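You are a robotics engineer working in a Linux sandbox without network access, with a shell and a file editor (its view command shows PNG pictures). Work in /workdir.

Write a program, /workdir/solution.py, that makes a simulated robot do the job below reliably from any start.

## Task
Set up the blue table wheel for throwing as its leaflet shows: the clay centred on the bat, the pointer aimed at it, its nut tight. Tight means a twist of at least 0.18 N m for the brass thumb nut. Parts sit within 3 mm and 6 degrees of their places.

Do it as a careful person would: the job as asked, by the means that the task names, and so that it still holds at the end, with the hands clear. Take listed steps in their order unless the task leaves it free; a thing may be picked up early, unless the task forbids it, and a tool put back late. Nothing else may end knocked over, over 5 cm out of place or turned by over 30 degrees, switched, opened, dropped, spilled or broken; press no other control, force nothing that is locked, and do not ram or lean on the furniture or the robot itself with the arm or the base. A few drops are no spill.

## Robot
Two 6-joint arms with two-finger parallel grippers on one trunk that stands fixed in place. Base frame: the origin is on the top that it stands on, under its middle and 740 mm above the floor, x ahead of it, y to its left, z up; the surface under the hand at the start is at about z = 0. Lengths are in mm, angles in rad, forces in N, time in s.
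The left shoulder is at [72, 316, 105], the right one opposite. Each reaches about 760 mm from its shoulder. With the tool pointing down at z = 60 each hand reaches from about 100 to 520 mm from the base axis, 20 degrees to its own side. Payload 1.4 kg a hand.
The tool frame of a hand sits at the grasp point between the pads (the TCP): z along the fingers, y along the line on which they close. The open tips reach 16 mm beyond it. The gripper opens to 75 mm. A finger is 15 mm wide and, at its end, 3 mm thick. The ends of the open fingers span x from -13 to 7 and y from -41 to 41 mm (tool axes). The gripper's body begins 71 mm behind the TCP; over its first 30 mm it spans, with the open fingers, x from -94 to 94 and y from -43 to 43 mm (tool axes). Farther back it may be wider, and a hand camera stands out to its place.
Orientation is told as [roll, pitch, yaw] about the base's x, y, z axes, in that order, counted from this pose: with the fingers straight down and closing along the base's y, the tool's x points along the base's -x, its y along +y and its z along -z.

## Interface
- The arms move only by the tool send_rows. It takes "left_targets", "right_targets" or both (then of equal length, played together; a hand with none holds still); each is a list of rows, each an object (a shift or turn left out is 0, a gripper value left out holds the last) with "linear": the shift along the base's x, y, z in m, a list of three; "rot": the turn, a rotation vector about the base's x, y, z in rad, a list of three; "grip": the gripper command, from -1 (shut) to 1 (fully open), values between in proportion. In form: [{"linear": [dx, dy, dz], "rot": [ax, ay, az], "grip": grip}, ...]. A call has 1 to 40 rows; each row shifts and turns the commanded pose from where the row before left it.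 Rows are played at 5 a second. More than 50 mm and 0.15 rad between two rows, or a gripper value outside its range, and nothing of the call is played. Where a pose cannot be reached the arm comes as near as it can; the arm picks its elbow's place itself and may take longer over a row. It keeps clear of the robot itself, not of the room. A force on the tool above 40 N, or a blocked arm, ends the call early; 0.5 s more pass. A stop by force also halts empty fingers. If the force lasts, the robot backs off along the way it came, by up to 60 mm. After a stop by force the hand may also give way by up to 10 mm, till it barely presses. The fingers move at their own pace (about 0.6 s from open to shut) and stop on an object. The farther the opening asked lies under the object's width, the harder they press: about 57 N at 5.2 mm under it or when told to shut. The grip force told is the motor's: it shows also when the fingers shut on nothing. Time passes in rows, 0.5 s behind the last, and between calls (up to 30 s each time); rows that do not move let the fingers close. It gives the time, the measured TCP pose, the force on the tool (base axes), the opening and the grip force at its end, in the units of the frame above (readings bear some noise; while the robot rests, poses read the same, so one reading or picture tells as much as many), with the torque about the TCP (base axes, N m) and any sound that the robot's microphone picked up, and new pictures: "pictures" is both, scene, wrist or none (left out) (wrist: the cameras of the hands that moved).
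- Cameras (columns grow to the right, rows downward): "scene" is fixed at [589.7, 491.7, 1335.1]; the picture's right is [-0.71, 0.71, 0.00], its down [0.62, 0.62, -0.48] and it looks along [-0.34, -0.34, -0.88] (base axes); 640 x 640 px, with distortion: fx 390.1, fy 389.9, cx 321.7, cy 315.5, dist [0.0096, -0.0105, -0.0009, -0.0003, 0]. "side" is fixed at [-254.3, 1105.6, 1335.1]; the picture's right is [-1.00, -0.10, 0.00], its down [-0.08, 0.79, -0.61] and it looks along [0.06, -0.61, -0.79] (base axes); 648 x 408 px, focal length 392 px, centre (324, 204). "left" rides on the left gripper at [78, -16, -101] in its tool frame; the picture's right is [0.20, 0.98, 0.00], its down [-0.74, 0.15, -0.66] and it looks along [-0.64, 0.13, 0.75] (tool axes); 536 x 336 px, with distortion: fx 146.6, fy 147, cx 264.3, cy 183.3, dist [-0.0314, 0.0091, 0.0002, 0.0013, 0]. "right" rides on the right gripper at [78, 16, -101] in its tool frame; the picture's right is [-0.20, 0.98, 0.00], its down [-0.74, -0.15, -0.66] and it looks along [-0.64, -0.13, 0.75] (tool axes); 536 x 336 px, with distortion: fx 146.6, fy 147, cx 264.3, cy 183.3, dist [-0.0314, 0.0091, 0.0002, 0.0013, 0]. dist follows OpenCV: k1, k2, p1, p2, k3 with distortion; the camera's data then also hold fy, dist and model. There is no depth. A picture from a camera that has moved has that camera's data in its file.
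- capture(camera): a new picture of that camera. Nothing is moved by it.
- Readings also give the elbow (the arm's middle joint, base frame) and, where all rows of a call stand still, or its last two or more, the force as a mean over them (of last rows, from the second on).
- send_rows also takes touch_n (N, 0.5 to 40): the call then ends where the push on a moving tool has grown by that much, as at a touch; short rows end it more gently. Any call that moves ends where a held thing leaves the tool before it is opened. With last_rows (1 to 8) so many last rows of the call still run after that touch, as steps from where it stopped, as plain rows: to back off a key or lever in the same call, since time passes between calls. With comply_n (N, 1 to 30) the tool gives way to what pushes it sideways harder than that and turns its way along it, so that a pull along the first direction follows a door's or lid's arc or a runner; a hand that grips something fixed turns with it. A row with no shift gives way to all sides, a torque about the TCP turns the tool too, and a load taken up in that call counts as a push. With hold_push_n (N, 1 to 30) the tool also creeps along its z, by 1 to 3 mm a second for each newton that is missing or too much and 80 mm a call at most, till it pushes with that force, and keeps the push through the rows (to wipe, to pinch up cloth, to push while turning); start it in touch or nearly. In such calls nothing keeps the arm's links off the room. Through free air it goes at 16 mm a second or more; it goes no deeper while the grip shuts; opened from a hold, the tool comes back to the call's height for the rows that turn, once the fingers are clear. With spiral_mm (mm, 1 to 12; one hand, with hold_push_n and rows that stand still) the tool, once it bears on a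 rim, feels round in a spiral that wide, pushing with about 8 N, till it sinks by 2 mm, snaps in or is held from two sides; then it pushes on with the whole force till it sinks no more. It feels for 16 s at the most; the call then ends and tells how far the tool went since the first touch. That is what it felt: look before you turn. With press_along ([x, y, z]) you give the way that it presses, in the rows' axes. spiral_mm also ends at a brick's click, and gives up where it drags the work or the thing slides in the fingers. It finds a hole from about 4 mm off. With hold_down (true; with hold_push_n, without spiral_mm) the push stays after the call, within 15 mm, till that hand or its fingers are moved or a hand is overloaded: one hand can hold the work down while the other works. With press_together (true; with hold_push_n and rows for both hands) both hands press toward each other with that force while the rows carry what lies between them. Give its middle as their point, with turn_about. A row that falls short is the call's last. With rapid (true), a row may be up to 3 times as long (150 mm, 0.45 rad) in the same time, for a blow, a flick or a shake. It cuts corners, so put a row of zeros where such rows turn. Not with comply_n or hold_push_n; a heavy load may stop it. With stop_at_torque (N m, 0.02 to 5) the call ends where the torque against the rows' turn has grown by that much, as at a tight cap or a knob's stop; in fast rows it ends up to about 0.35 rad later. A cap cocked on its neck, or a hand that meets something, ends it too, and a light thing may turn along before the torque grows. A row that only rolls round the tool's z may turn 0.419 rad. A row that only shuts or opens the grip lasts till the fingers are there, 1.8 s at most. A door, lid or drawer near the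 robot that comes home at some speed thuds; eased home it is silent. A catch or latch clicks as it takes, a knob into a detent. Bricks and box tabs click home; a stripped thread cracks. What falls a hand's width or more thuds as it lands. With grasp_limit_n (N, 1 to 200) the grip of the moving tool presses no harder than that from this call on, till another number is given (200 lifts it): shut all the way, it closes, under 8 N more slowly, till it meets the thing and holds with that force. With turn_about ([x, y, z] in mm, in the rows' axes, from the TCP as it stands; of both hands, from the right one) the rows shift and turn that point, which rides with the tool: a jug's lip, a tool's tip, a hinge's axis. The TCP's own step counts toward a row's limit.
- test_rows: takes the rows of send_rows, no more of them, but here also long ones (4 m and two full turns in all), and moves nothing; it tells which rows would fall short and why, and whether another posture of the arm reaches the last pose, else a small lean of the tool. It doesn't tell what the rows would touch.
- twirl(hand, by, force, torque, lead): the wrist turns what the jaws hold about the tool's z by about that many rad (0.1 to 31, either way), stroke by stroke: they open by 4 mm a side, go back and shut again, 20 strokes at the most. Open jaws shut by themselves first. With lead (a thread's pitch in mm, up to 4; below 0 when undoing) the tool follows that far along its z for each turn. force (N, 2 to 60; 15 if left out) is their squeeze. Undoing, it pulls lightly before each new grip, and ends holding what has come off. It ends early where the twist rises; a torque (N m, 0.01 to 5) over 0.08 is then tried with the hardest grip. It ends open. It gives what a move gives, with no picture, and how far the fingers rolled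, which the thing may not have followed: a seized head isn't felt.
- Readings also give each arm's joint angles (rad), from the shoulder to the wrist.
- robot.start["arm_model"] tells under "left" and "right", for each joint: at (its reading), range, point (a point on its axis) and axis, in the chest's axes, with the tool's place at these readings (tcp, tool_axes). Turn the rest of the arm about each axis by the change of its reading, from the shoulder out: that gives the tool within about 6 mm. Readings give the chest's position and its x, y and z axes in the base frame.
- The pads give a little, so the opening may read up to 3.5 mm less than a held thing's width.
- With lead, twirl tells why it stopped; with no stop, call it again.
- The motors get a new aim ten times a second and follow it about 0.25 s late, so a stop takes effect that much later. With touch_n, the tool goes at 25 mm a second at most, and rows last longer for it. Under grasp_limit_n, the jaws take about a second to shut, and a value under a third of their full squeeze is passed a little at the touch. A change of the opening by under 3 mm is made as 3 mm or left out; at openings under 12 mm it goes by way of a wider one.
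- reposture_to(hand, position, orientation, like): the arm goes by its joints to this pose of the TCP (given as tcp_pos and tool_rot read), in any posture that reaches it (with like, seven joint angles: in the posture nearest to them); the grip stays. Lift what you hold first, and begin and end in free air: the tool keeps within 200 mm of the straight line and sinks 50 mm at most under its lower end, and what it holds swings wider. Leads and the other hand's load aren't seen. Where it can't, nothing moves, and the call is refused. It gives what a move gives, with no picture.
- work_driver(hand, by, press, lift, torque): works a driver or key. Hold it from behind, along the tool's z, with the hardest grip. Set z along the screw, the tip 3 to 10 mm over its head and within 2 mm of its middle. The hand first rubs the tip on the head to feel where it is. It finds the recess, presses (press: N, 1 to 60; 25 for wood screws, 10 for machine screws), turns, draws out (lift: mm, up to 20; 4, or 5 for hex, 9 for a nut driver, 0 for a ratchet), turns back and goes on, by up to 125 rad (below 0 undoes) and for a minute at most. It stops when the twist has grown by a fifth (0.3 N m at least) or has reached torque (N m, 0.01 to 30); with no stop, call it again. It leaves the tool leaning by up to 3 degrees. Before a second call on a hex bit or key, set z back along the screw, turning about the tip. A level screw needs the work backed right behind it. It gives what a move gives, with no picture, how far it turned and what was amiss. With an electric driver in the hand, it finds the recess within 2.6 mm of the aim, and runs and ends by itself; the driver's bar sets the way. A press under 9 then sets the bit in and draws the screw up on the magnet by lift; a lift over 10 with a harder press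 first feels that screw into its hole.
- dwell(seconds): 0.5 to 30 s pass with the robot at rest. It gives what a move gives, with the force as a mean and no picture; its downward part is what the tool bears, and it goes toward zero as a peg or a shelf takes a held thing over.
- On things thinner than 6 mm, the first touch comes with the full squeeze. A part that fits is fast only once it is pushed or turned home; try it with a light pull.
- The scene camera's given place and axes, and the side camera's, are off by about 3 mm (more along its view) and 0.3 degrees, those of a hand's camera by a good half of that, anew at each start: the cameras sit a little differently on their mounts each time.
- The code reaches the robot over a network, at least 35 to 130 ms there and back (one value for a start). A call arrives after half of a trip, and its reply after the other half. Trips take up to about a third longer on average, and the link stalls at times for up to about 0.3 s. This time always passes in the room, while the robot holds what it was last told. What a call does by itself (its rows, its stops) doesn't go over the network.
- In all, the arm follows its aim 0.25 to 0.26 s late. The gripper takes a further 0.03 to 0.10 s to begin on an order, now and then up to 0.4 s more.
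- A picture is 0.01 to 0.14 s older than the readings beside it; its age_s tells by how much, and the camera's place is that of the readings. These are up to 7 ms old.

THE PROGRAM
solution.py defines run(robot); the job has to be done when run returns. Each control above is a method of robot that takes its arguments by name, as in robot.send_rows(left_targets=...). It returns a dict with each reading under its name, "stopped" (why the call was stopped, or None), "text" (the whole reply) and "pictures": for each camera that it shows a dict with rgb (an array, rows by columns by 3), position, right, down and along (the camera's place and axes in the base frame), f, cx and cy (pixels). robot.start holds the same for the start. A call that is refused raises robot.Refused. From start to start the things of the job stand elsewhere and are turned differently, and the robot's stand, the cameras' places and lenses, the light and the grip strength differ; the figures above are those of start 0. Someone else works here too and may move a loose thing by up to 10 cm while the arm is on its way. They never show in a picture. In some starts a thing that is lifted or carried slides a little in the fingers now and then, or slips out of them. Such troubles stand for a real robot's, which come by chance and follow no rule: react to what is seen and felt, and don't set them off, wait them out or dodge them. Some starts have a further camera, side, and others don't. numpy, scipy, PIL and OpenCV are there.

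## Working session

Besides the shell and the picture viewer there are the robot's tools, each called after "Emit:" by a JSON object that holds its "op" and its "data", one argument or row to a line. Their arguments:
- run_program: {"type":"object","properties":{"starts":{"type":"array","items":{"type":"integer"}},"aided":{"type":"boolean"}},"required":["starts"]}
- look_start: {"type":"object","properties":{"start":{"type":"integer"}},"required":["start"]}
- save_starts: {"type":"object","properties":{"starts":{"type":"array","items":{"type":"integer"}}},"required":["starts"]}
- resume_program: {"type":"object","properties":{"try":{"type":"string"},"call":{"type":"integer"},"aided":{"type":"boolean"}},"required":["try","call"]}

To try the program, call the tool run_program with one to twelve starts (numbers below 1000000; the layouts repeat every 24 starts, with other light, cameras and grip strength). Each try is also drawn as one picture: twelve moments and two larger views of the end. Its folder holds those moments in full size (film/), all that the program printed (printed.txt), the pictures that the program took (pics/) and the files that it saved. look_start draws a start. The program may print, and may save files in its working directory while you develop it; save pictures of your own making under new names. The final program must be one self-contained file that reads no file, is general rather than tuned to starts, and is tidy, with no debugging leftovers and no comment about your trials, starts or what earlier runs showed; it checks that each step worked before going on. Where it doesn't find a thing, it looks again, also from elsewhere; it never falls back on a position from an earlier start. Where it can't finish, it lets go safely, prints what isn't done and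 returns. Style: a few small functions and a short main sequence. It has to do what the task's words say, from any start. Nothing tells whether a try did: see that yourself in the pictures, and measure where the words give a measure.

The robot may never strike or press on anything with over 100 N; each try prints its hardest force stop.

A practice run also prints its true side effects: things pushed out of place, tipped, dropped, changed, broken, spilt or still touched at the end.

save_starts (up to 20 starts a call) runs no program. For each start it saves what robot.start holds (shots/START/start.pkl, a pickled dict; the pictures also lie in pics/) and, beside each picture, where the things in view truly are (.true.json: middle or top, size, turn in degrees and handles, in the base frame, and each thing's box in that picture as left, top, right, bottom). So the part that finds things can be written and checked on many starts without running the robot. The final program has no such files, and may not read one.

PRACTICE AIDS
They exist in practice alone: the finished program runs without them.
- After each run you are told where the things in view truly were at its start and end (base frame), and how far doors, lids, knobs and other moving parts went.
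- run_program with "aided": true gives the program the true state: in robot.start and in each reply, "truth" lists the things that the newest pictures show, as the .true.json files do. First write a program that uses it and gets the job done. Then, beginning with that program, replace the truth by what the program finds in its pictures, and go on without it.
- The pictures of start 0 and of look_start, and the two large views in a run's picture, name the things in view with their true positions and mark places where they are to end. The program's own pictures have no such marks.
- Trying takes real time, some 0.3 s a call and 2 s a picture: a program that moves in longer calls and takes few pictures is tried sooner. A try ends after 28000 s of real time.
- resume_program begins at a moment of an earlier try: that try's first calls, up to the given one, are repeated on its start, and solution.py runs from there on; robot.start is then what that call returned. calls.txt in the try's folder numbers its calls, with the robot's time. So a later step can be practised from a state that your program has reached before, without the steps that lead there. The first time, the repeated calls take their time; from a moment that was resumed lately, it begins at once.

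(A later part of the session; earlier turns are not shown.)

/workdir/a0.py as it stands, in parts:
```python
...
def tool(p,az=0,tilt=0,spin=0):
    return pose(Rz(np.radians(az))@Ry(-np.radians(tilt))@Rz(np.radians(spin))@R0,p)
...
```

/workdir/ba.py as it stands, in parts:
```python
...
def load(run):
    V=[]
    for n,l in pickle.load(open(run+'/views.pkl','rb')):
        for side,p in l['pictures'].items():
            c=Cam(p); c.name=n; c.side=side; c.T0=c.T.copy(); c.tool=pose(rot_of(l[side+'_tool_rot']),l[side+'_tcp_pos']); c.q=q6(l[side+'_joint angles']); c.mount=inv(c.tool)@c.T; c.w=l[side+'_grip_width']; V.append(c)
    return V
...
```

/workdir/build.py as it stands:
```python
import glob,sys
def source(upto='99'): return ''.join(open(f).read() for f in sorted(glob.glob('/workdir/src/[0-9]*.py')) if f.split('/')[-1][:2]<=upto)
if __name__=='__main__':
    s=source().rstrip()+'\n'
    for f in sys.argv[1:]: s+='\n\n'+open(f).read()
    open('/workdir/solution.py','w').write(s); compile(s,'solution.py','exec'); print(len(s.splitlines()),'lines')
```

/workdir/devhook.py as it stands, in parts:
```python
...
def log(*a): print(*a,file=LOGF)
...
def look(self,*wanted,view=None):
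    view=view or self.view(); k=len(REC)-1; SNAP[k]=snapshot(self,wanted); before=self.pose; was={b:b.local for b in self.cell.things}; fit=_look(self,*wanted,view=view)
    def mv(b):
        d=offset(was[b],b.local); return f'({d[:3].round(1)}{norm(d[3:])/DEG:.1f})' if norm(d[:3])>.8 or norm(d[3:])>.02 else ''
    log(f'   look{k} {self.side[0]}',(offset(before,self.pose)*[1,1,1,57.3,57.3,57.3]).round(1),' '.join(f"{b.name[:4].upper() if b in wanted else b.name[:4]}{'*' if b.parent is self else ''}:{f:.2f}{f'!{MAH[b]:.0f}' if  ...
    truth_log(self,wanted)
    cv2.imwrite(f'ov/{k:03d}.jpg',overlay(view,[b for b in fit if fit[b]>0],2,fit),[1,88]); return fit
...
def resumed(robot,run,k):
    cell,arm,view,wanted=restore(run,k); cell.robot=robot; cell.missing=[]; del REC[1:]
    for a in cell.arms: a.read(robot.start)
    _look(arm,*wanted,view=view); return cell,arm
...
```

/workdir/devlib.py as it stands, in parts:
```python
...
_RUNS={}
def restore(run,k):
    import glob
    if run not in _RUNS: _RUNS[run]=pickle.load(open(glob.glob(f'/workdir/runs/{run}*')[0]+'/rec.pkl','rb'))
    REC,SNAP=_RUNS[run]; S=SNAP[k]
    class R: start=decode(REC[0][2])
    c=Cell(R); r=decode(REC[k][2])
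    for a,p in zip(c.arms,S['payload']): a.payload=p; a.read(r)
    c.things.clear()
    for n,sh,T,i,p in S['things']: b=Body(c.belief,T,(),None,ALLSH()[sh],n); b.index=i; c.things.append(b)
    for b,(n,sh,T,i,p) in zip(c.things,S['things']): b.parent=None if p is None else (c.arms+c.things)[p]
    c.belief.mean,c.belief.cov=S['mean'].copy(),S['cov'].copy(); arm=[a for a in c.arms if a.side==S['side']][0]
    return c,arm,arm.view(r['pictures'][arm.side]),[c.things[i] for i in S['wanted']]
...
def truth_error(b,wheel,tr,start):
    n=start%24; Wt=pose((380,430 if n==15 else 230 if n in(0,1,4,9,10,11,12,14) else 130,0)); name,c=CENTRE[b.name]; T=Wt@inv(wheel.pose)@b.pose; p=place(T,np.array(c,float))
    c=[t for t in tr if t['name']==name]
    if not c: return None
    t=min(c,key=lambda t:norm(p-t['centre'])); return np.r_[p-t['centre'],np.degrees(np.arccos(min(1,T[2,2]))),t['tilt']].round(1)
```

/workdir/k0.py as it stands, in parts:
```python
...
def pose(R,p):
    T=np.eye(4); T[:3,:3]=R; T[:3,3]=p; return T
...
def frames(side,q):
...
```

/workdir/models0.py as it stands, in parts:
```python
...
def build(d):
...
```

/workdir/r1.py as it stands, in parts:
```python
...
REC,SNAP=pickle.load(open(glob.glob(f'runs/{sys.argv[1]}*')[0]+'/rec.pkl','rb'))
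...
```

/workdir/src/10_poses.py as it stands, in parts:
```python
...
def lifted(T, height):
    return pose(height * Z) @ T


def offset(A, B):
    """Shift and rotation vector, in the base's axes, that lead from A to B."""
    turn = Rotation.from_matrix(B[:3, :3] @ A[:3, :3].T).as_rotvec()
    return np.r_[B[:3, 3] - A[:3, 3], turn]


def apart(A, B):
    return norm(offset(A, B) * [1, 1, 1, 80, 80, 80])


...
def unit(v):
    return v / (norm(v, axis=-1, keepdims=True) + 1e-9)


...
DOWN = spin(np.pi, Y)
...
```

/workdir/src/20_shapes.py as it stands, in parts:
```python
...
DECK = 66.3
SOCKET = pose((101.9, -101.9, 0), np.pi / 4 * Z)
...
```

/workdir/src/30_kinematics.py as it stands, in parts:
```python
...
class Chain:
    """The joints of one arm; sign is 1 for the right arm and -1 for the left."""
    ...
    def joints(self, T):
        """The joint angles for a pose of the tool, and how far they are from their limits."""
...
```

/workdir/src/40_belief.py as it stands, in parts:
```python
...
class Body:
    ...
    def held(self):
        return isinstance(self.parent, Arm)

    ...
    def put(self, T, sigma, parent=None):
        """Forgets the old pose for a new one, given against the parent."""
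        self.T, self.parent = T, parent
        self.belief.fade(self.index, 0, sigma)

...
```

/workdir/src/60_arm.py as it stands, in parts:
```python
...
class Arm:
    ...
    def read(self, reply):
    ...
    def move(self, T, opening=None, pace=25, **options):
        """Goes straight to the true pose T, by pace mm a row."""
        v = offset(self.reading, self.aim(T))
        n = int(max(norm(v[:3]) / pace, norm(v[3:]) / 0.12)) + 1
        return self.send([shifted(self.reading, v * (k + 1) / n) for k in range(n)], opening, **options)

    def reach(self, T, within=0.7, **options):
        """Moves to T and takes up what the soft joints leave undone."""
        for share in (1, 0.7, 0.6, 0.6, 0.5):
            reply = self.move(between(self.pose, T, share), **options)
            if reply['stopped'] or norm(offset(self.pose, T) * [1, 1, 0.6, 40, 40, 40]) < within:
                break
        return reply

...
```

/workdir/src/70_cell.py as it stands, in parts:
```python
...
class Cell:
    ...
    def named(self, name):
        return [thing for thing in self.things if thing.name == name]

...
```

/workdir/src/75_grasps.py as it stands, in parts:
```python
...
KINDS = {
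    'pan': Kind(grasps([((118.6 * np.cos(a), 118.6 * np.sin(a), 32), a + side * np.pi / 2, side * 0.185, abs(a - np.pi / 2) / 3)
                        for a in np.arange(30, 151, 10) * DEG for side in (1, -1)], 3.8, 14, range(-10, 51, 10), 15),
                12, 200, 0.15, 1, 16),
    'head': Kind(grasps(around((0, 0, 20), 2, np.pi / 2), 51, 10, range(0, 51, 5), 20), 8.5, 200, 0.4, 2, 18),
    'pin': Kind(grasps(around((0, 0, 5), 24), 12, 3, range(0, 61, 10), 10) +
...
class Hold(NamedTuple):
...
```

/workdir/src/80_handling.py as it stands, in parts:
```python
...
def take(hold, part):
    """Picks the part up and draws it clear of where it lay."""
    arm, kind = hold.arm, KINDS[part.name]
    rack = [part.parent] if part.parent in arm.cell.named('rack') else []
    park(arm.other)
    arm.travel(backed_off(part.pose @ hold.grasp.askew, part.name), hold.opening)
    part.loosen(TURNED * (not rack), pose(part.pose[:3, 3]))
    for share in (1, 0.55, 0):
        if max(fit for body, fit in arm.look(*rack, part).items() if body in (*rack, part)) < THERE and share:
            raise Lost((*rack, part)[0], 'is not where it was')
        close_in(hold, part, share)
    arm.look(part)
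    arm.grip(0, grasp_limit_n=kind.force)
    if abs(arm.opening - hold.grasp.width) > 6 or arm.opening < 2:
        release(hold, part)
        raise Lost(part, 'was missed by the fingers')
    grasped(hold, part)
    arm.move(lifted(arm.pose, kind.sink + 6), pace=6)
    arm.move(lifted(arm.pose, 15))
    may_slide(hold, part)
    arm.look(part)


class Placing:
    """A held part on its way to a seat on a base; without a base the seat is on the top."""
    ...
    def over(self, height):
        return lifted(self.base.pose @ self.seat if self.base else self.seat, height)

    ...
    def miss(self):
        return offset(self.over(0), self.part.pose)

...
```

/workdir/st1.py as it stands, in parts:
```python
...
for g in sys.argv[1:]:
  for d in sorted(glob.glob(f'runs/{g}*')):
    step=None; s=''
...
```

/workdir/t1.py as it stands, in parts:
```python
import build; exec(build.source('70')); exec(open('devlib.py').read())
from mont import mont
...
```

```bash
cd /workdir && sed -n 278,286p runs/032_start92/calls.txt | cut -c1-160; cat >> devhook.py <<'E'
def rehold(arm):
    part=arm.held[0]; g=min(KINDS[part.name].grasps,key=lambda g:apart(g.tool,inv(part.local)))
    arm.hold=Hold(1,arm,g,g.width+2*KINDS[part.name].gap); return arm.hold,part
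E
cat > x10.py <<'E'
def go(robot):
    cell,w=resumed(robot,'032_start92',282); arm=w.other; hold,part=rehold(arm); wheel=cell.named('wheel')[0]
    P=Placing(hold,part,wheel,lifted(SOCKET,DECK)); R=np.random.default_rng(1)
    for trial in range(9):
        pre=(2,3,4.5)[trial%3]
        arm.look(part,wheel); arm.reach(P.tool(P.rim+4),0.7,pace=5)
        arm.move(P.tool(-4),pace=2,touch_n=4); ledge=P.miss[2]
        log('TRIAL',pre,'touch',P.miss[:3],arm.force)
        for k in range(1,40):
            a=np.sqrt(k)*3.3; off=0.16*a*np.array([np.cos(a),np.sin(a),0])
            arm.move(pose(off)@P.tool(ledge-pre))
            log('Q',k,off[:2].round(1),(P.miss*[1,1,1,57,57,57]).round(1),arm.force)
            if P.miss[2]<ledge-1.5: break
        log('RESULT',pre,k,P.miss[:3])
        arm.move(P.tool(15),pace=2,touch_n=7); log('RESULT2',(P.miss*[1,1,1,57,57,57]).round(1),arm.force)
        arm.move(lifted(arm.pose,P.rim+10-P.miss[2]),pace=4)
E
python build.py devhook.py x10.py
```

```text
278 462.2 s send_rows
279 463.0 s send_rows
280 463.8 s send_rows
281 464.6 s send_rows
282 465.9 s send_rows
283 468.2 s send_rows
284 469.1 s send_rows
285 470.3 s send_rows
286 471.9 s send_rows
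1856 lines
```

Emit:
{"op": "resume_program", "data": {
  "try": "032_start92",
  "call": 282,
  "aided": true
}}

```text
start 92: the program ran to its end; ended at 603 s after 128 calls; force stops 0; side effects: tw post is still touched; picture: runs/033_start92/film.png
truly, at the start (base frame, mm): splash pan half middle [344.0, 340.0, 20.0], turned -1.0 degrees; splash pan half middle [341.0, 493.0, 20.0], turned -2.0 degrees; aluminium head middle [307.0, -99.0, 10.0], turned -78.0 degrees; small red bat middle [498.0, -102.0, 33.0], turned -90.0 degrees; stiff clay ball middle [248.0, -247.0, 22.0], turned -76.0 degrees; bat pin middle [360.0, -263.0, 29.0], turned -88.0 degrees; bat pin middle [405.0, -262.0, 29.0], turned -88.0 degrees; gauge post middle [455.0, -260.0, 72.0], turned -88.0 degrees; gauge pointer middle [551.0, 281.0, 8.0], turned -99.0 degrees; brass thumb nut middle [517.0, -264.0, 7.0], turned -66.0 degrees; pin rack middle [410.0, -262.0, 15.0], turned -88.0 degrees; blue bar die middle [416.0, -370.0, 5.0], turned -90.0 degrees; red strap die middle [338.0, -370.0, 5.0], turned -90.0 degrees; white piston middle [495.0, -370.0, 19.0], turned -90.0 degrees; table wheel middle [380.0, 130.0, 56.0], turned -90.0 degrees; banded barrel middle [360.0, -460.0, 37.0], turned -90.0 degrees
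truly, at the end (base frame, mm): splash pan half middle [319.0, 129.0, 86.0], turned 91.0 degrees; splash pan half middle [441.0, 129.0, 86.0], turned -89.0 degrees; aluminium head middle [380.0, 130.0, 104.0], turned -90.0 degrees; small red bat middle [379.0, 130.0, 119.0], turned -90.0 degrees; stiff clay ball middle [378.0, 129.0, 145.0], turned -58.0 degrees; bat pin middle [379.0, 72.0, 113.0], turned -60.0 degrees; gauge post middle [481.0, 30.0, 164.0], turned -42.0 degrees; gauge pointer middle [551.0, 281.0, 8.0], turned -99.0 degrees; brass thumb nut middle [517.0, -264.0, 7.0], turned -66.0 degrees; table wheel middle [380.0, 130.0, 56.0], turned -90.0 degrees; bat rest middle [498.0, -102.0, 14.0], turned -90.0 degrees; leaflet middle [687.0, 130.0, 133.0], turned -90.0 degrees; pin rack middle [410.0, -262.0, 15.0], turned -88.0 degrees; white piston middle [495.0, -370.0, 19.0], turned -90.0 degrees; blue bar die middle [416.0, -370.0, 5.0], turned -90.0 degrees; red strap die middle [338.0, -370.0, 5.0], turned -90.0 degrees
```

```bash
cd /workdir && sed -E 's/ +/ /g; s/\[ /[/g; s/ \]/]/g' runs/033*/log.txt | grep -E "^(TRIAL|Q|RES)" | cut -c1-120
```

```text
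TRIAL 2 touch [0.92 0.38 30.36] [-1.6 -1.3 -2.3]
Q 1 [-0.5 -0.1] [0.3 1.1 30.4 0.3 -0.2 0.3] [1.7 0. 2.]
Q 2 [-0. -0.7] [1.3 1.1 29.9 0.3 -0.4 -0.] [-1.4 -1.8 -1.]
Q 3 [0.8 -0.5] [1.5 0.8 29.5 0.3 -0.3 -0.] [-1.3 -1.7 2.1]
Q 4 [1. 0.3] [1.2 1.4 29.3 0.1 -0.1 0.] [-2.8 -2.2 1.1]
Q 5 [0.5 1.] [1.7 0.8 29.4 0. -0.2 -0.1] [-0.2 -0.1 5.]
Q 6 [-0.3 1.3] [1. 2.1 29.3 0.3 -0.4 -0.1] [0.9 0.7 6.6]
Q 7 [-1.1 0.9] [1.2 1.8 29.4 0.3 -0.4 -0.] [1.2 1.2 5.]
Q 8 [-1.5 0.1] [0.6 1.9 29.4 0.2 -0.4 0.] [1.6 0. 3.9]
Q 9 [-1.4 -0.7] [0.6 0.6 29.4 0.2 -0.3 0.] [1.8 1.8 5.8]
Q 10 [-0.9 -1.4] [0.5 -1. 29.1 0.2 -0.2 -0.1] [-1.5 -0.8 3.2]
Q 11 [-0.1 -1.7] [0.4 -1. 29.5 0.3 -0.4 -0.1] [2.5 1.2 4.8]
Q 12 [0.8 -1.7] [0.5 -1.3 29. 0.2 -0. 0.2] [-1.6 -0.6 3.]
Q 13 [1.5 -1.2] [0.6 -1.3 28.6 -0.2 0.4 0.2] [-1.9 -1.4 3.3]
RESULT 2 13 [0.65 -1.25 28.56]
RESULT2 [1.1 1.1 30.1 0.6 -0.2 0.2] [-2.2 -0.9 -2.1]
TRIAL 3 touch [3.16 1.84 30.64] [-1.9 -0.9 -0.5]
Q 1 [-0.5 -0.1] [2.6 1.9 30.3 0.5 -0.9 -0.] [-0.8 -1.1 0.2]
Q 2 [-0. -0.7] [2. 0.6 29.9 0.2 -0.6 -0.1] [-1.5 -0.9 0.2]
Q 3 [0.8 -0.5] [2.5 0.1 29.6 0.1 -0.4 -0.1] [0.2 0.2 4.1]
Q 4 [1. 0.3] [1.3 1.3 29.2 0.5 -0.2 0.2] [0.1 -0.9 6.5]
Q 5 [0.5 1.] [1.1 1.5 29. 0.4 -0.2 0.2] [0.8 -0.1 5.9]
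RESULT 3 5 [1.11 1.5 29.]
RESULT2 [4.6 4.4 30.4 1.2 -1.4 0.1] [-1.9 -0.9 -0.3]
TRIAL 4.5 touch [0.32 -0.35 29.89] [0.9 -0.6 2.1]
Q 1 [-0.5 -0.1] [0.2 -0.5 28.9 -0.1 -0.2 0.] [0.2 -1. 6.3]
Q 2 [-0. -0.7] [0.9 -1.1 27.8 0.2 -0.4 -0.1] [-2.5 -1.8 10.1]
RESULT 4.5 2 [0.89 -1.14 27.81]
RESULT2 [7.9 7.8 25.4 2.2 -2.2 0.3] [-3.2 -3.4 11.8]
TRIAL 2 touch [1.05 0.16 29.49] [-1.5 -0.9 -0.7]
Q 1 [-0.5 -0.1] [-1.5 -0. 28.9 -0. 0.1 -0.] [-3.8 -2.2 -2.5]
Q 2 [-0. -0.7] [-0.4 -0.6 28.9 0.1 0. -0.1] [-1.6 -1.6 0.6]
Q 3 [0.8 -0.5] [1.2 -0.5 28.5 -0.1 -0. 0.2] [-2.8 -1.4 0.9]
Q 4 [1. 0.3] [1.3 0.4 28.3 -0.1 -0.2 0.2] [-0.8 -0.8 2.3]
Q 5 [0.5 1.] [2.5 1.7 28.5 0.4 -0.4 -0.] [0.1 0.2 4.2]
Q 6 [-0.3 1.3] [1.4 3.2 28.5 0.2 -0.5 0.2] [1. 0. 6.1]
Q 7 [-1.1 0.9] [1.3 3. 28.2 0.3 -0.7 0.1] [0. -2.1 4.1]
Q 8 [-1.5 0.1] [1.7 2. 28.5 0.2 -0.5 0.] [1.7 1. 4.2]
Q 9 [-1.4 -0.7] [1.5 0.1 29. 0.2 -0.4 -0.1] [3. 2. 3.3]
Q 10 [-0.9 -1.4] [-0. -0.7 28.1 0.2 -0.1 -0.1] [0.7 1.2 4.6]
Q 11 [-0.1 -1.7] [-0.1 -0.8 28.1 0.4 -0.2 -0.] [1.2 1.2 5.5]
Q 12 [0.8 -1.7] [-1.1 -1.9 27.6 0.1 0.1 0.] [-0.4 0.6 4.3]
RESULT 2 12 [-1.05 -1.95 27.6]
RESULT2 [-0.1 -0.4 29.1 0.5 -0.1 0.1] [-0.8 -1.1 -0.5]
TRIAL 3 touch [2.02 0.88 29.97] [-1.6 -2.1 -2.2]
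Q 1 [-0.5 -0.1] [1.8 1.5 28.8 0.3 -0.5 -0.2] [2.1 0.9 2.]
Q 2 [-0. -0.7] [2.7 0.9 28.8 0.5 -0.7 -0.2] [1.1 1.7 1.5]
Q 3 [0.8 -0.5] [2.1 0.3 28.3 0.5 -0.1 -0.] [1. 2.1 3.3]
RESULT 3 3 [2.1 0.3 28.28]
RESULT2 [6.9 7.2 26.9 1.8 -1.8 0.3] [-2.3 -2.2 -1.7]
TRIAL 4.5 touch [-0.51 0.07 29.06] [-0.7 -0.3 0.3]
Q 1 [-0.5 -0.1] [3.2 2.3 28. 0.7 -0.9 -0.1] [2. 1.5 2.9]
Q 2 [-0. -0.7] [2.5 1.8 27.6 0.5 -0.7 -0.1] [-2.5 -0.8 0.7]
Q 3 [0.8 -0.5] [3.3 0.8 27. 0.4 -0.6 -0.2] [0.5 1. 5.8]
RESULT 4.5 3 [3.28 0.76 26.98]
RESULT2 [7.4 6.1 22. 1.1 -1.6 0.2] [-1.4 -0.1 2.8]
TRIAL 2 touch [0.86 2.55 29.2] [0.4 0.3 1.]
Q 1 [-0.5 -0.1] [0.4 0.7 29.1 0.3 -0.3 -0.] [-0.9 0. 1.9]
Q 2 [-0. -0.7] [0.8 0. 28.9 0.1 -0.2 -0.1] [-2.1 -0.8 -0.1]
Q 3 [0.8 -0.5] [1.1 -0.3 28.7 0.2 -0.1 -0.1] [0.1 0.6 2.2]
Q 4 [1. 0.3] [1.9 1.3 28.3 0.4 -0.5 -0.1] [0.3 1.3 3.7]
Q 5 [0.5 1.] [1.5 1.7 28. 0.1 -0.3 0.3] [-1.6 -2. 1.9]
Q 6 [-0.3 1.3] [0.5 3.1 28.2 -0. -0.2 0.4] [0.9 0. 3.3]
Q 7 [-1.1 0.9] [1. 1.9 27.9 0.3 -0.4 0.1] [-1.1 -0.5 0.6]
Q 8 [-1.5 0.1] [1.1 1.5 28.1 0.3 -0.4 0.1] [-0.2 -0.4 2.6]
Q 9 [-1.4 -0.7] [-0.8 0.4 28.4 0.1 -0.3 0.] [1. 0.7 3.1]
Q 10 [-0.9 -1.4] [-0.4 -1.3 28.3 0.1 -0.3 -0.1] [2.1 1.2 4.3]
Q 11 [-0.1 -1.7] [-0.5 -1.7 27.8 -0.1 0.2 -0.2] [-1.5 -0.3 2.5]
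Q 12 [0.8 -1.7] [-0.3 -1.8 27.7 0.4 0.1 0.2] [0.9 0.6 5.5]
Q 13 [1.5 -1.2] [0. -0.5 27.3 0.1 0.5 0.2] [-0.6 -1. 4.5]
RESULT 2 13 [0. -0.5 27.32]
RESULT2 [3.8 3.4 28.8 1.3 -0.9 0.2] [-2.1 -1.7 -0.6]
TRIAL 3 touch [1.32 0.34 -1.35] [0.3 0. 0.4]
Q 1 [-0.5 -0.1] [1.6 0.4 -1.8 0.2 -0.3 0.1] [-2.5 -2.2 5.4]
Q 2 [-0. -0.7] [1.6 0.8 -1.9 0.3 -0.4 0.1] [-1.5 -1.5 4.1]
Q 3 [0.8 -0.5] [1.4 1.1 -2.2 0.4 -0.4 0.] [-3.9 -4.1 4.5]
Q 4 [1. 0.3] [1.4 0.6 -2.6 0.3 -0.1 0.] [-2.7 -2.3 8.]
Q 5 [0.5 1.] [1.1 1.6 -3.4 0.2 -0.1 -0.] [-7.2 -7. 8.9]
RESULT 3 5 [1.12 1.57 -3.38]
RESULT2 [0.9 1.3 5.7 -0. 0.3 -0.] [3. 1.7 -2.6]
TRIAL 4.5 touch [5.3 4.19 28.96] [-0.2 0.5 0.9]
Q 1 [-0.5 -0.1] [0.2 -0.6 28.6 -0.1 0.2 0.2] [-1.2 -0.7 1.9]
Q 2 [-0. -0.7] [0.3 1.4 28. 0.3 -0.3 0.2] [0.4 -0.2 3.2]
Q 3 [0.8 -0.5] [2.2 1.1 27.8 0.6 -0.7 -0.] [0. 0.4 4.2]
Q 4 [1. 0.3] [3.1 1.6 27. 0.4 -0.3 -0.] [-2.9 -2.5 6.2]
RESULT 4.5 4 [3.05 1.63 26.99]
RESULT2 [6.1 6.7 26.1 1.7 -2.2 0.3] [-1.6 -1.5 9.4]
```

```bash
cd /workdir && cat > x10.py <<'E'
def go(robot):
    cell,w=resumed(robot,'032_start92',282); arm=w.other; hold,part=rehold(arm); wheel=cell.named('wheel')[0]
    P=Placing(hold,part,wheel,lifted(SOCKET,DECK)); R=np.random.default_rng(1)
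    fw=unit((P.over(0)[:3,3]-arm.frames[3][:3,3])*[1,1,0]); sd=np.cross(Z,fw); B=np.array([fw,sd,Z]); log('fw',fw)
    for s,l in itertools.product((1.5,3,4.5),(-3,-2,-1,0,1)):
        off=pose(-s*fw+l*sd)
        arm.look(part,wheel); arm.reach(off@P.tool(P.rim+3),0.7,pace=5); m0=P.miss[:3]
        arm.move(off@P.tool(-4),pace=2,touch_n=7)
        log('TRIAL',s,l,'from',(B@m0).round(1),'touch',(B@P.miss[:3]).round(1),(P.miss[3:]*57).round(1),(B@arm.force).round(1))
        arm.move(lifted(arm.pose,P.rim+8-P.miss[2]),pace=4)
E
python build.py devhook.py x10.py
```

```text
1850 lines
```

Emit:
{"op": "resume_program", "data": {
  "try": "032_start92",
  "call": 282
}}

```text
start 92: the program ran to its end; ended at 620 s after 89 calls; force stops 0; side effects: tw post is still touched; picture: runs/034_start92/film.png
truly, at the start (base frame, mm): splash pan half middle [344.0, 340.0, 20.0], turned -1.0 degrees; splash pan half middle [341.0, 493.0, 20.0], turned -2.0 degrees; aluminium head middle [307.0, -99.0, 10.0], turned -78.0 degrees; small red bat middle [498.0, -102.0, 33.0], turned -90.0 degrees; stiff clay ball middle [248.0, -247.0, 22.0], turned -76.0 degrees; bat pin middle [360.0, -263.0, 29.0], turned -88.0 degrees; bat pin middle [405.0, -262.0, 29.0], turned -88.0 degrees; gauge post middle [455.0, -260.0, 72.0], turned -88.0 degrees; gauge pointer middle [551.0, 281.0, 8.0], turned -99.0 degrees; brass thumb nut middle [517.0, -264.0, 7.0], turned -66.0 degrees; pin rack middle [410.0, -262.0, 15.0], turned -88.0 degrees; blue bar die middle [416.0, -370.0, 5.0], turned -90.0 degrees; red strap die middle [338.0, -370.0, 5.0], turned -90.0 degrees; white piston middle [495.0, -370.0, 19.0], turned -90.0 degrees; table wheel middle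 [380.0, 130.0, 56.0], turned -90.0 degrees; banded barrel middle [360.0, -460.0, 37.0], turned -90.0 degrees
truly, at the end (base frame, mm): splash pan half middle [319.0, 129.0, 86.0], turned 91.0 degrees; splash pan half middle [441.0, 129.0, 86.0], turned -89.0 degrees; aluminium head middle [380.0, 130.0, 104.0], turned -90.0 degrees; small red bat middle [379.0, 130.0, 119.0], turned -90.0 degrees; stiff clay ball middle [378.0, 129.0, 145.0], turned -58.0 degrees; bat pin middle [379.0, 72.0, 113.0], turned -60.0 degrees; gauge post middle [480.0, 31.0, 170.0], turned -42.0 degrees; gauge pointer middle [551.0, 281.0, 8.0], turned -99.0 degrees; brass thumb nut middle [517.0, -264.0, 7.0], turned -66.0 degrees; table wheel middle [380.0, 130.0, 56.0], turned -90.0 degrees; bat rest middle [498.0, -102.0, 14.0], turned -90.0 degrees; leaflet middle [687.0, 130.0, 133.0], turned -90.0 degrees; pin rack middle [410.0, -262.0, 15.0], turned -88.0 degrees; white piston middle [495.0, -370.0, 19.0], turned -90.0 degrees; blue bar die middle [416.0, -370.0, 5.0], turned -90.0 degrees; red strap die middle [338.0, -370.0, 5.0], turned -90.0 degrees
```

```bash
cd /workdir && sed -E 's/ +/ /g; s/\[ /[/g; s/ \]/]/g' runs/034*/log.txt | grep -E "^(TRIAL|Q|RES|fw)" | cut -c1-120
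```

```text
fw [0.78 0.62 -0.]
TRIAL 1.5 -3 from [-2.1 -3. 32.5] touch [-0.9 -2.6 0.7] [0.2 -0.4 0.2] [0.1 -0.5 4.4]
TRIAL 1.5 -2 from [-1.4 -2.4 33.4] touch [-1.1 -2.6 0.3] [-0.1 0.3 -0.1] [-2.1 -0. -1.2]
TRIAL 1.5 -1 from [-1.5 -0.6 33.] touch [-0.9 -0.8 0.5] [0.2 -0.3 -0.1] [2.9 0.1 3.]
TRIAL 1.5 0 from [-1.9 0.3 33.] touch [-0.9 -1.1 0.2] [-0.1 -0.2 -0.1] [-2.1 0.3 -0.1]
TRIAL 1.5 1 from [-1.4 1.7 33.7] touch [8.4 1.9 30.5] [1.7 -2.1 0.2] [2.2 -0.3 1.3]
TRIAL 3 -3 from [-3.1 -2.7 32.7] touch [-1.1 -2.9 0.3] [0.3 -0.5 -0.] [0.9 -0.2 4.4]
TRIAL 3 -2 from [-3.2 -2.2 33.8] touch [-1. -2.4 0.6] [0.4 -0.6 0.] [1.8 0.1 1.8]
TRIAL 3 -1 from [-3.2 -0.6 32.6] touch [-0.7 -0.9 0.1] [0.3 -0.3 -0.2] [0.5 -0.9 3.7]
TRIAL 3 0 from [-4.3 1.4 32.5] touch [-1. -1.8 0.5] [0.4 -0.9 -0.2] [-2. -0.4 4.9]
TRIAL 3 1 from [-3. 1.8 33.1] touch [-0.9 0.4 0.4] [0.2 -0.6 -0.1] [1.6 -1.4 2.4]
TRIAL 4.5 -3 from [-4.9 -3.9 32.9] touch [-0.8 -2.3 0.2] [0.6 -0.8 0.2] [1.1 -1.3 3.6]
TRIAL 4.5 -2 from [-4.5 -1.5 33.1] touch [-0.9 -2.6 1.] [0.6 -0.7 -0.1] [-1.3 0.6 -1.4]
TRIAL 4.5 -1 from [-5.1 -0.8 32.2] touch [-1.4 -1.7 -0.2] [0.4 -0.4 -0.1] [1.2 0.1 3.6]
TRIAL 4.5 0 from [-4.8 -0.1 32.8] touch [-1.1 0.1 -0.1] [0.2 -0.6 0.] [0.9 0.2 -0.2]
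TRIAL 4.5 1 from [-4.6 0.9 34.] touch [3.8 1.1 30.5] [1.5 -1.9 0.1] [-1.7 0.2 -0.8]
```

```bash
cd /workdir && cat > st2.py <<'E'
# held parts before the first touch: truth against the pose at the grasp (prior) and against the tracked pose
import build,sys,glob; exec(build.source('90')); exec(open('devlib.py').read())
def log(*a): pass
for g in sys.argv[2:]:
  for d in sorted(glob.glob(f'runs/{g}*')):
    run=d[5:]; start=int(d.split('start')[1])
    if not os.path.exists(d+'/rec.pkl'): continue
    _RUNS.clear(); _RUNS[run]=pickle.load(open(d+'/rec.pkl','rb')); REC,SNAP=_RUNS[run]; first=None; line=''
    for k in range(1,len(REC)):
        o=REC[k][1]
        if 'grasp_limit_n' in o: first='new'; last=None
        if first is None: continue
        if k in SNAP and any(t[4] is not None and t[4]==(SNAP[k]['side']=='right') for t in SNAP[k]['things']):
            if isinstance(first,str): first=k
            last=k
        if 'touch_n' in o and last:
            c,arm,view,w=restore(run,first); L0=arm.held[0].local
            c,arm,view,w=restore(run,last); p=arm.held[0]; first=None
            if sys.argv[1] not in('all',p.name): continue
            arm.look(*w,view=view); W=c.named('wheel')[0]; tr=REC[last][2].get('truth'); e1=truth_error(p,W,tr,start); L1=p.local
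            p.put(L0,[1]*6,arm); e0=truth_error(p,W,tr,start)
            if e0 is not None and (sys.argv[1]!='all' or norm(e0[:3])>3.2 or norm(e1[:3])>3.2): print(run,last,p.name,'prior',e0,'tracked',e1,'moved',(offset(L0,L1)*[1,1,1,57,57,57]).round(1)[[0,2,4]],flush=True)
E
ls -la runs/0[23]*/rec.pkl | awk '{printf "%s %dM; ",$9,$5/1e6}'; echo; python st2.py pin 027 028 029 032 > st2a.out 2>&1 & python st2.py all 027 028 029 032 > st2b.out 2>&1; wait; cat st2a.out; echo; cat st2b.out
```

```text
runs/020_start2/rec.pkl 18M; runs/020_start3/rec.pkl 7M; runs/021_start2/rec.pkl 24M; runs/022_start2/rec.pkl 8M; runs/023_start2/rec.pkl 24M; runs/024_start50/rec.pkl 17M; runs/024_start51/rec.pkl 17M; runs/025_start50/rec.pkl 17M; runs/025_start51/rec.pkl 28M; runs/026_start52/rec.pkl 1M; runs/027_start48/rec.pkl 24M; runs/028_start48/rec.pkl 32M; runs/028_start50/rec.pkl 25M; runs/030_start50/rec.pkl 0M; runs/031_start62/rec.pkl 24M; runs/031_start63/rec.pkl 33M; runs/032_start77/rec.pkl 230M; runs/032_start84/rec.pkl 93M; runs/032_start85/rec.pkl 96M; runs/032_start86/rec.pkl 104M; runs/032_start87/rec.pkl 82M; runs/032_start90/rec.pkl 1M; runs/032_start91/rec.pkl 76M; runs/032_start92/rec.pkl 85M; runs/033_start92/rec.pkl 5M; runs/034_start92/rec.pkl 7M; 
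028_start50 116 pin prior [-2.1 -0.9  1.6  0.1  0. ] tracked [-1.2 -0.4  1.7  0.7  0. ] moved [-0.7  0.8 -0.8]
028_start50 145 pin prior [-1.1 -0.6  0.5  0.6  0. ] tracked [-0.8 -0.5  0.8  0.1  0. ] moved [-0.4 -0.1 -0.4]
032_start77 125 pin prior [-0.5  1.9 -2.3  6.4  6. ] tracked [ 0.3 -0.1  0.9  0.5  6. ] moved [-3.5 -1.4 -5.8]
032_start77 157 pin prior [-0.4 -0.9  0.5  5.1  5. ] tracked [5.8 1.1 8.6 0.5 5. ] moved [-9.2 -4.7 -5.6]
032_start77 315 pin prior [ 0.4  1.2  0.8 92.2 92. ] tracked [-0.8 -0.1 -0.6 90.4 92. ] moved [-2.1  0.5  2. ]
032_start77 373 pin prior [1.  0.7 1.4 0.5 1. ] tracked [1.1 0.4 0.8 0.2 1. ] moved [ 0.6 -0.1 -0.1]
032_start77 417 pin prior [-3.9 -2.9 -4.6  0.6 90. ] tracked [-4.1 -3.1 -4.5  0.4 90. ] moved [-0.2 -0.2  0.1]
032_start84 121 pin prior [-0.   0.3  0.4  0.8  1. ] tracked [-0.2  0.3  1.5  0.2  1. ] moved [-0.3 -1.  -0.6]
032_start84 179 pin prior [ 0.3 -0.1  1.4  0.7  1. ] tracked [0.8 0.  1.1 0.2 1. ] moved [-0.2  0.5 -0.7]
032_start85 164 pin prior [ 0.  -0.2  0.8  0.8  1. ] tracked [ 0.  -0.2  0.7  0.9  1. ] moved [ 0.   0.  -0.3]
032_start85 192 pin prior [-0.3 -0.2  0.1  0.7  0. ] tracked [-0.2 -0.1  0.5  0.2  0. ] moved [-0.3 -0.3 -0.5]
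032_start86 178 pin prior [ 0.8 -1.  -0.9  0.6  1. ] tracked [ 0.8 -1.2  0.1  0.2  1. ] moved [-0.6 -0.8 -0.4]
032_start86 204 pin prior [ 0.5 -0.3 -0.3  0.7  1. ] tracked [ 0.7 -0.6 -0.3  0.2  1. ] moved [-0.2  0.2 -0.9]
032_start87 136 pin prior [ 0.2 -0.1  0.3  5.8  6. ] tracked [ 1.3 -1.  -0.4  0.3  6. ] moved [-1.   1.  -5.8]
032_start87 196 pin prior [-0.4  1.1  1.2  0.5  0. ] tracked [-0.2  1.1  1.5  0.4  0. ] moved [-0.2 -0.2 -0.7]
032_start91 125 pin prior [-1.5 -0.1  0.8  0.3  1. ] tracked [-1.2 -0.2  1.3  0.5  1. ] moved [-0.6 -0.2 -0.6]
032_start91 151 pin prior [-0.9 -0.8  0.5  0.9  1. ] tracked [-0.5 -0.9  0.6  0.5  1. ] moved [-0.3  0.  -0.6]
032_start92 134 pin prior [-0.2 -0.8  0.9  0.5  0. ] tracked [-0.2 -0.8  0.6  0.4  0. ] moved [ 0.2  0.2 -0.2]
032_start92 170 pin prior [-0.3 -0.4  0.5  0.8  1. ] tracked [-0.2 -0.4  0.7  0.2  1. ] moved [-0.2 -0.2 -0.5]

027_start48 74 pan prior [-3.2  9.5 -1.3  0.4  0. ] tracked [ 0.5  8.4 -0.2  0.1  0. ] moved [-4.9  1.3 -0.1]
028_start48 40 pan prior [-2.3  7.8  4.4  1.6  0. ] tracked [-2.7  4.3  1.7  0.4  0. ] moved [4.5 1.9 1.9]
028_start50 62 pan prior [-3.6  2.3 -0.3  0.5  0. ] tracked [0.2 0.7 0.5 0.4 0. ] moved [-5.6  2.  -0.3]
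032_start77 157 pin prior [-0.4 -0.9  0.5  5.1  5. ] tracked [5.8 1.1 8.6 0.5 5. ] moved [-9.2 -4.7 -5.6]
032_start77 417 pin prior [-3.9 -2.9 -4.6  0.6 90. ] tracked [-4.1 -3.1 -4.5  0.4 90. ] moved [-0.2 -0.2  0.1]
032_start77 465 bat prior [ 0.3 -4.4  0.1  0.3  0. ] tracked [ 0.4 -0.1  0.2  0.2  0. ] moved [-4.3  0.7 -0.1]
032_start77 1063 pointer prior [-0.9  2.4  2.9  2.8  2. ] tracked [-0.9  1.9  1.2  0.2  2. ] moved [-0.1  1.  -1. ]
032_start84 63 pan prior [-6.8  1.9 -0.1  0.7  0. ] tracked [-0.2  1.   1.3  0.3  0. ] moved [-8.4  1.1 -0.4]
032_start85 39 pan prior [-2.6 -1.   2.8  2.3  1. ] tracked [0.4 5.1 0.1 0.2 1. ] moved [-10.4   3.1  -3. ]
032_start86 76 pan prior [ 5.1 -1.8  1.5  2.4  0. ] tracked [ 1.9  0.4 -0.2  0.4  0. ] moved [ 5.2 -3.4  2.8]
032_start86 408 pointer prior [-1.1  1.8  3.5  2.7  1. ] tracked [-0.4  0.4  1.1  0.5  1. ] moved [-1.1  1.5 -2.2]
032_start87 71 pan prior [ 3.1 -0.4  0.9  0.5  0. ] tracked [0.6 0.2 0.6 0.1 0. ] moved [ 2.3 -2.4  0.4]
032_start87 221 bat prior [-0.8 -5.1  1.   0.4  0. ] tracked [-0.2 -0.5  0.6  0.1  0. ] moved [-4.3  2.  -0. ]
032_start91 38 pan prior [-3.1 -4.3 -1.7  0.7  1. ] tracked [ 0.3  0.4 -1.1  0.3  1. ] moved [-10.9   0.4  -1.2]
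032_start91 65 pan prior [-3.7  0.7  0.5  0.4  1. ] tracked [-0.2 -0.4  1.3  0.1  1. ] moved [-4.8  1.6 -0.2]
```

```bash
cd /workdir && cat > /tmp/a.py <<'E'
import build,sys,glob; exec(build.source('90')); exec(open('devlib.py').read())
REC,SNAP=pickle.load(open('runs/032_start90/rec.pkl','rb'))
print([j['range'] for j in REC[0][2]['arm_model']['left']['joints']] if 'joints' in REC[0][2]['arm_model']['left'] else REC[0][2]['arm_model']['left'])
ch=Chain(-1)
for k,(c,o,r) in enumerate(REC):
    T=pose(r['left_tcp_pos'], Rotation.from_euler('xyz', r['left_tool_rot']).as_rotvec()) @ DOWN
    print(k,np.array(r['left_joint angles']).round(3).tolist(),ch.joints(T)[0].round(3).tolist())
    if k in (5,6,8,9): print('   ',[x for x in r['text'].split('\n') if 'reach' in x])
print(REC[4][2]['truth'][0])
E
PYTHONPATH=. python /tmp/a.py; grep -l "out of reach" runs/03[2]*/log.txt | while read f; do echo $f; grep -o "out of reach.*" $f | sed -E 's/.*\(row [0-9]+: //; s/\(1 is.*short by/ /; s/rad.*//' | sort | head -8; done
```

```text
runs/032_start77/log.txt
joint 4 at its end   1.0 mm and 0.087 
joint 4 at its end   1.0 mm and 0.105 
joint 4 at its end   2.0 mm and 0.07 
joint 4 at its end   2.0 mm and 0.07 
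joint 4 at its end   2.0 mm and 0.07 
joint 4 at its end   2.0 mm and 0.105 
joint 4 at its end   3.0 mm and 0.017 
joint 4 at its end   3.0 mm and 0.017 
runs/032_start87/log.txt
joint 4 at its end   39.0 mm and 0.122 
runs/032_start90/log.txt
joint 4 at its end   10.0 mm and 0.0 
joint 4 at its end   11.0 mm and 0.035 
joint 4 at its end   12.0 mm and 0.017 
joint 4 at its end   20.0 mm and 0.07 
joint 4 at its end   23.0 mm and 0.017 
joint 4 at its end   6.0 mm and 0.035 
out of reach)Traceback (most recent call last):
  File "/tmp/a.py", line 1, in <module>
    import build,sys,glob; exec(build.source('90')); exec(open('devlib.py').read())
                           ~~~~^^^^^^^^^^^^^^^^^^^^
  File "<string>", line 13, in <module>
ModuleNotFoundError: No module named 'cv2'
```

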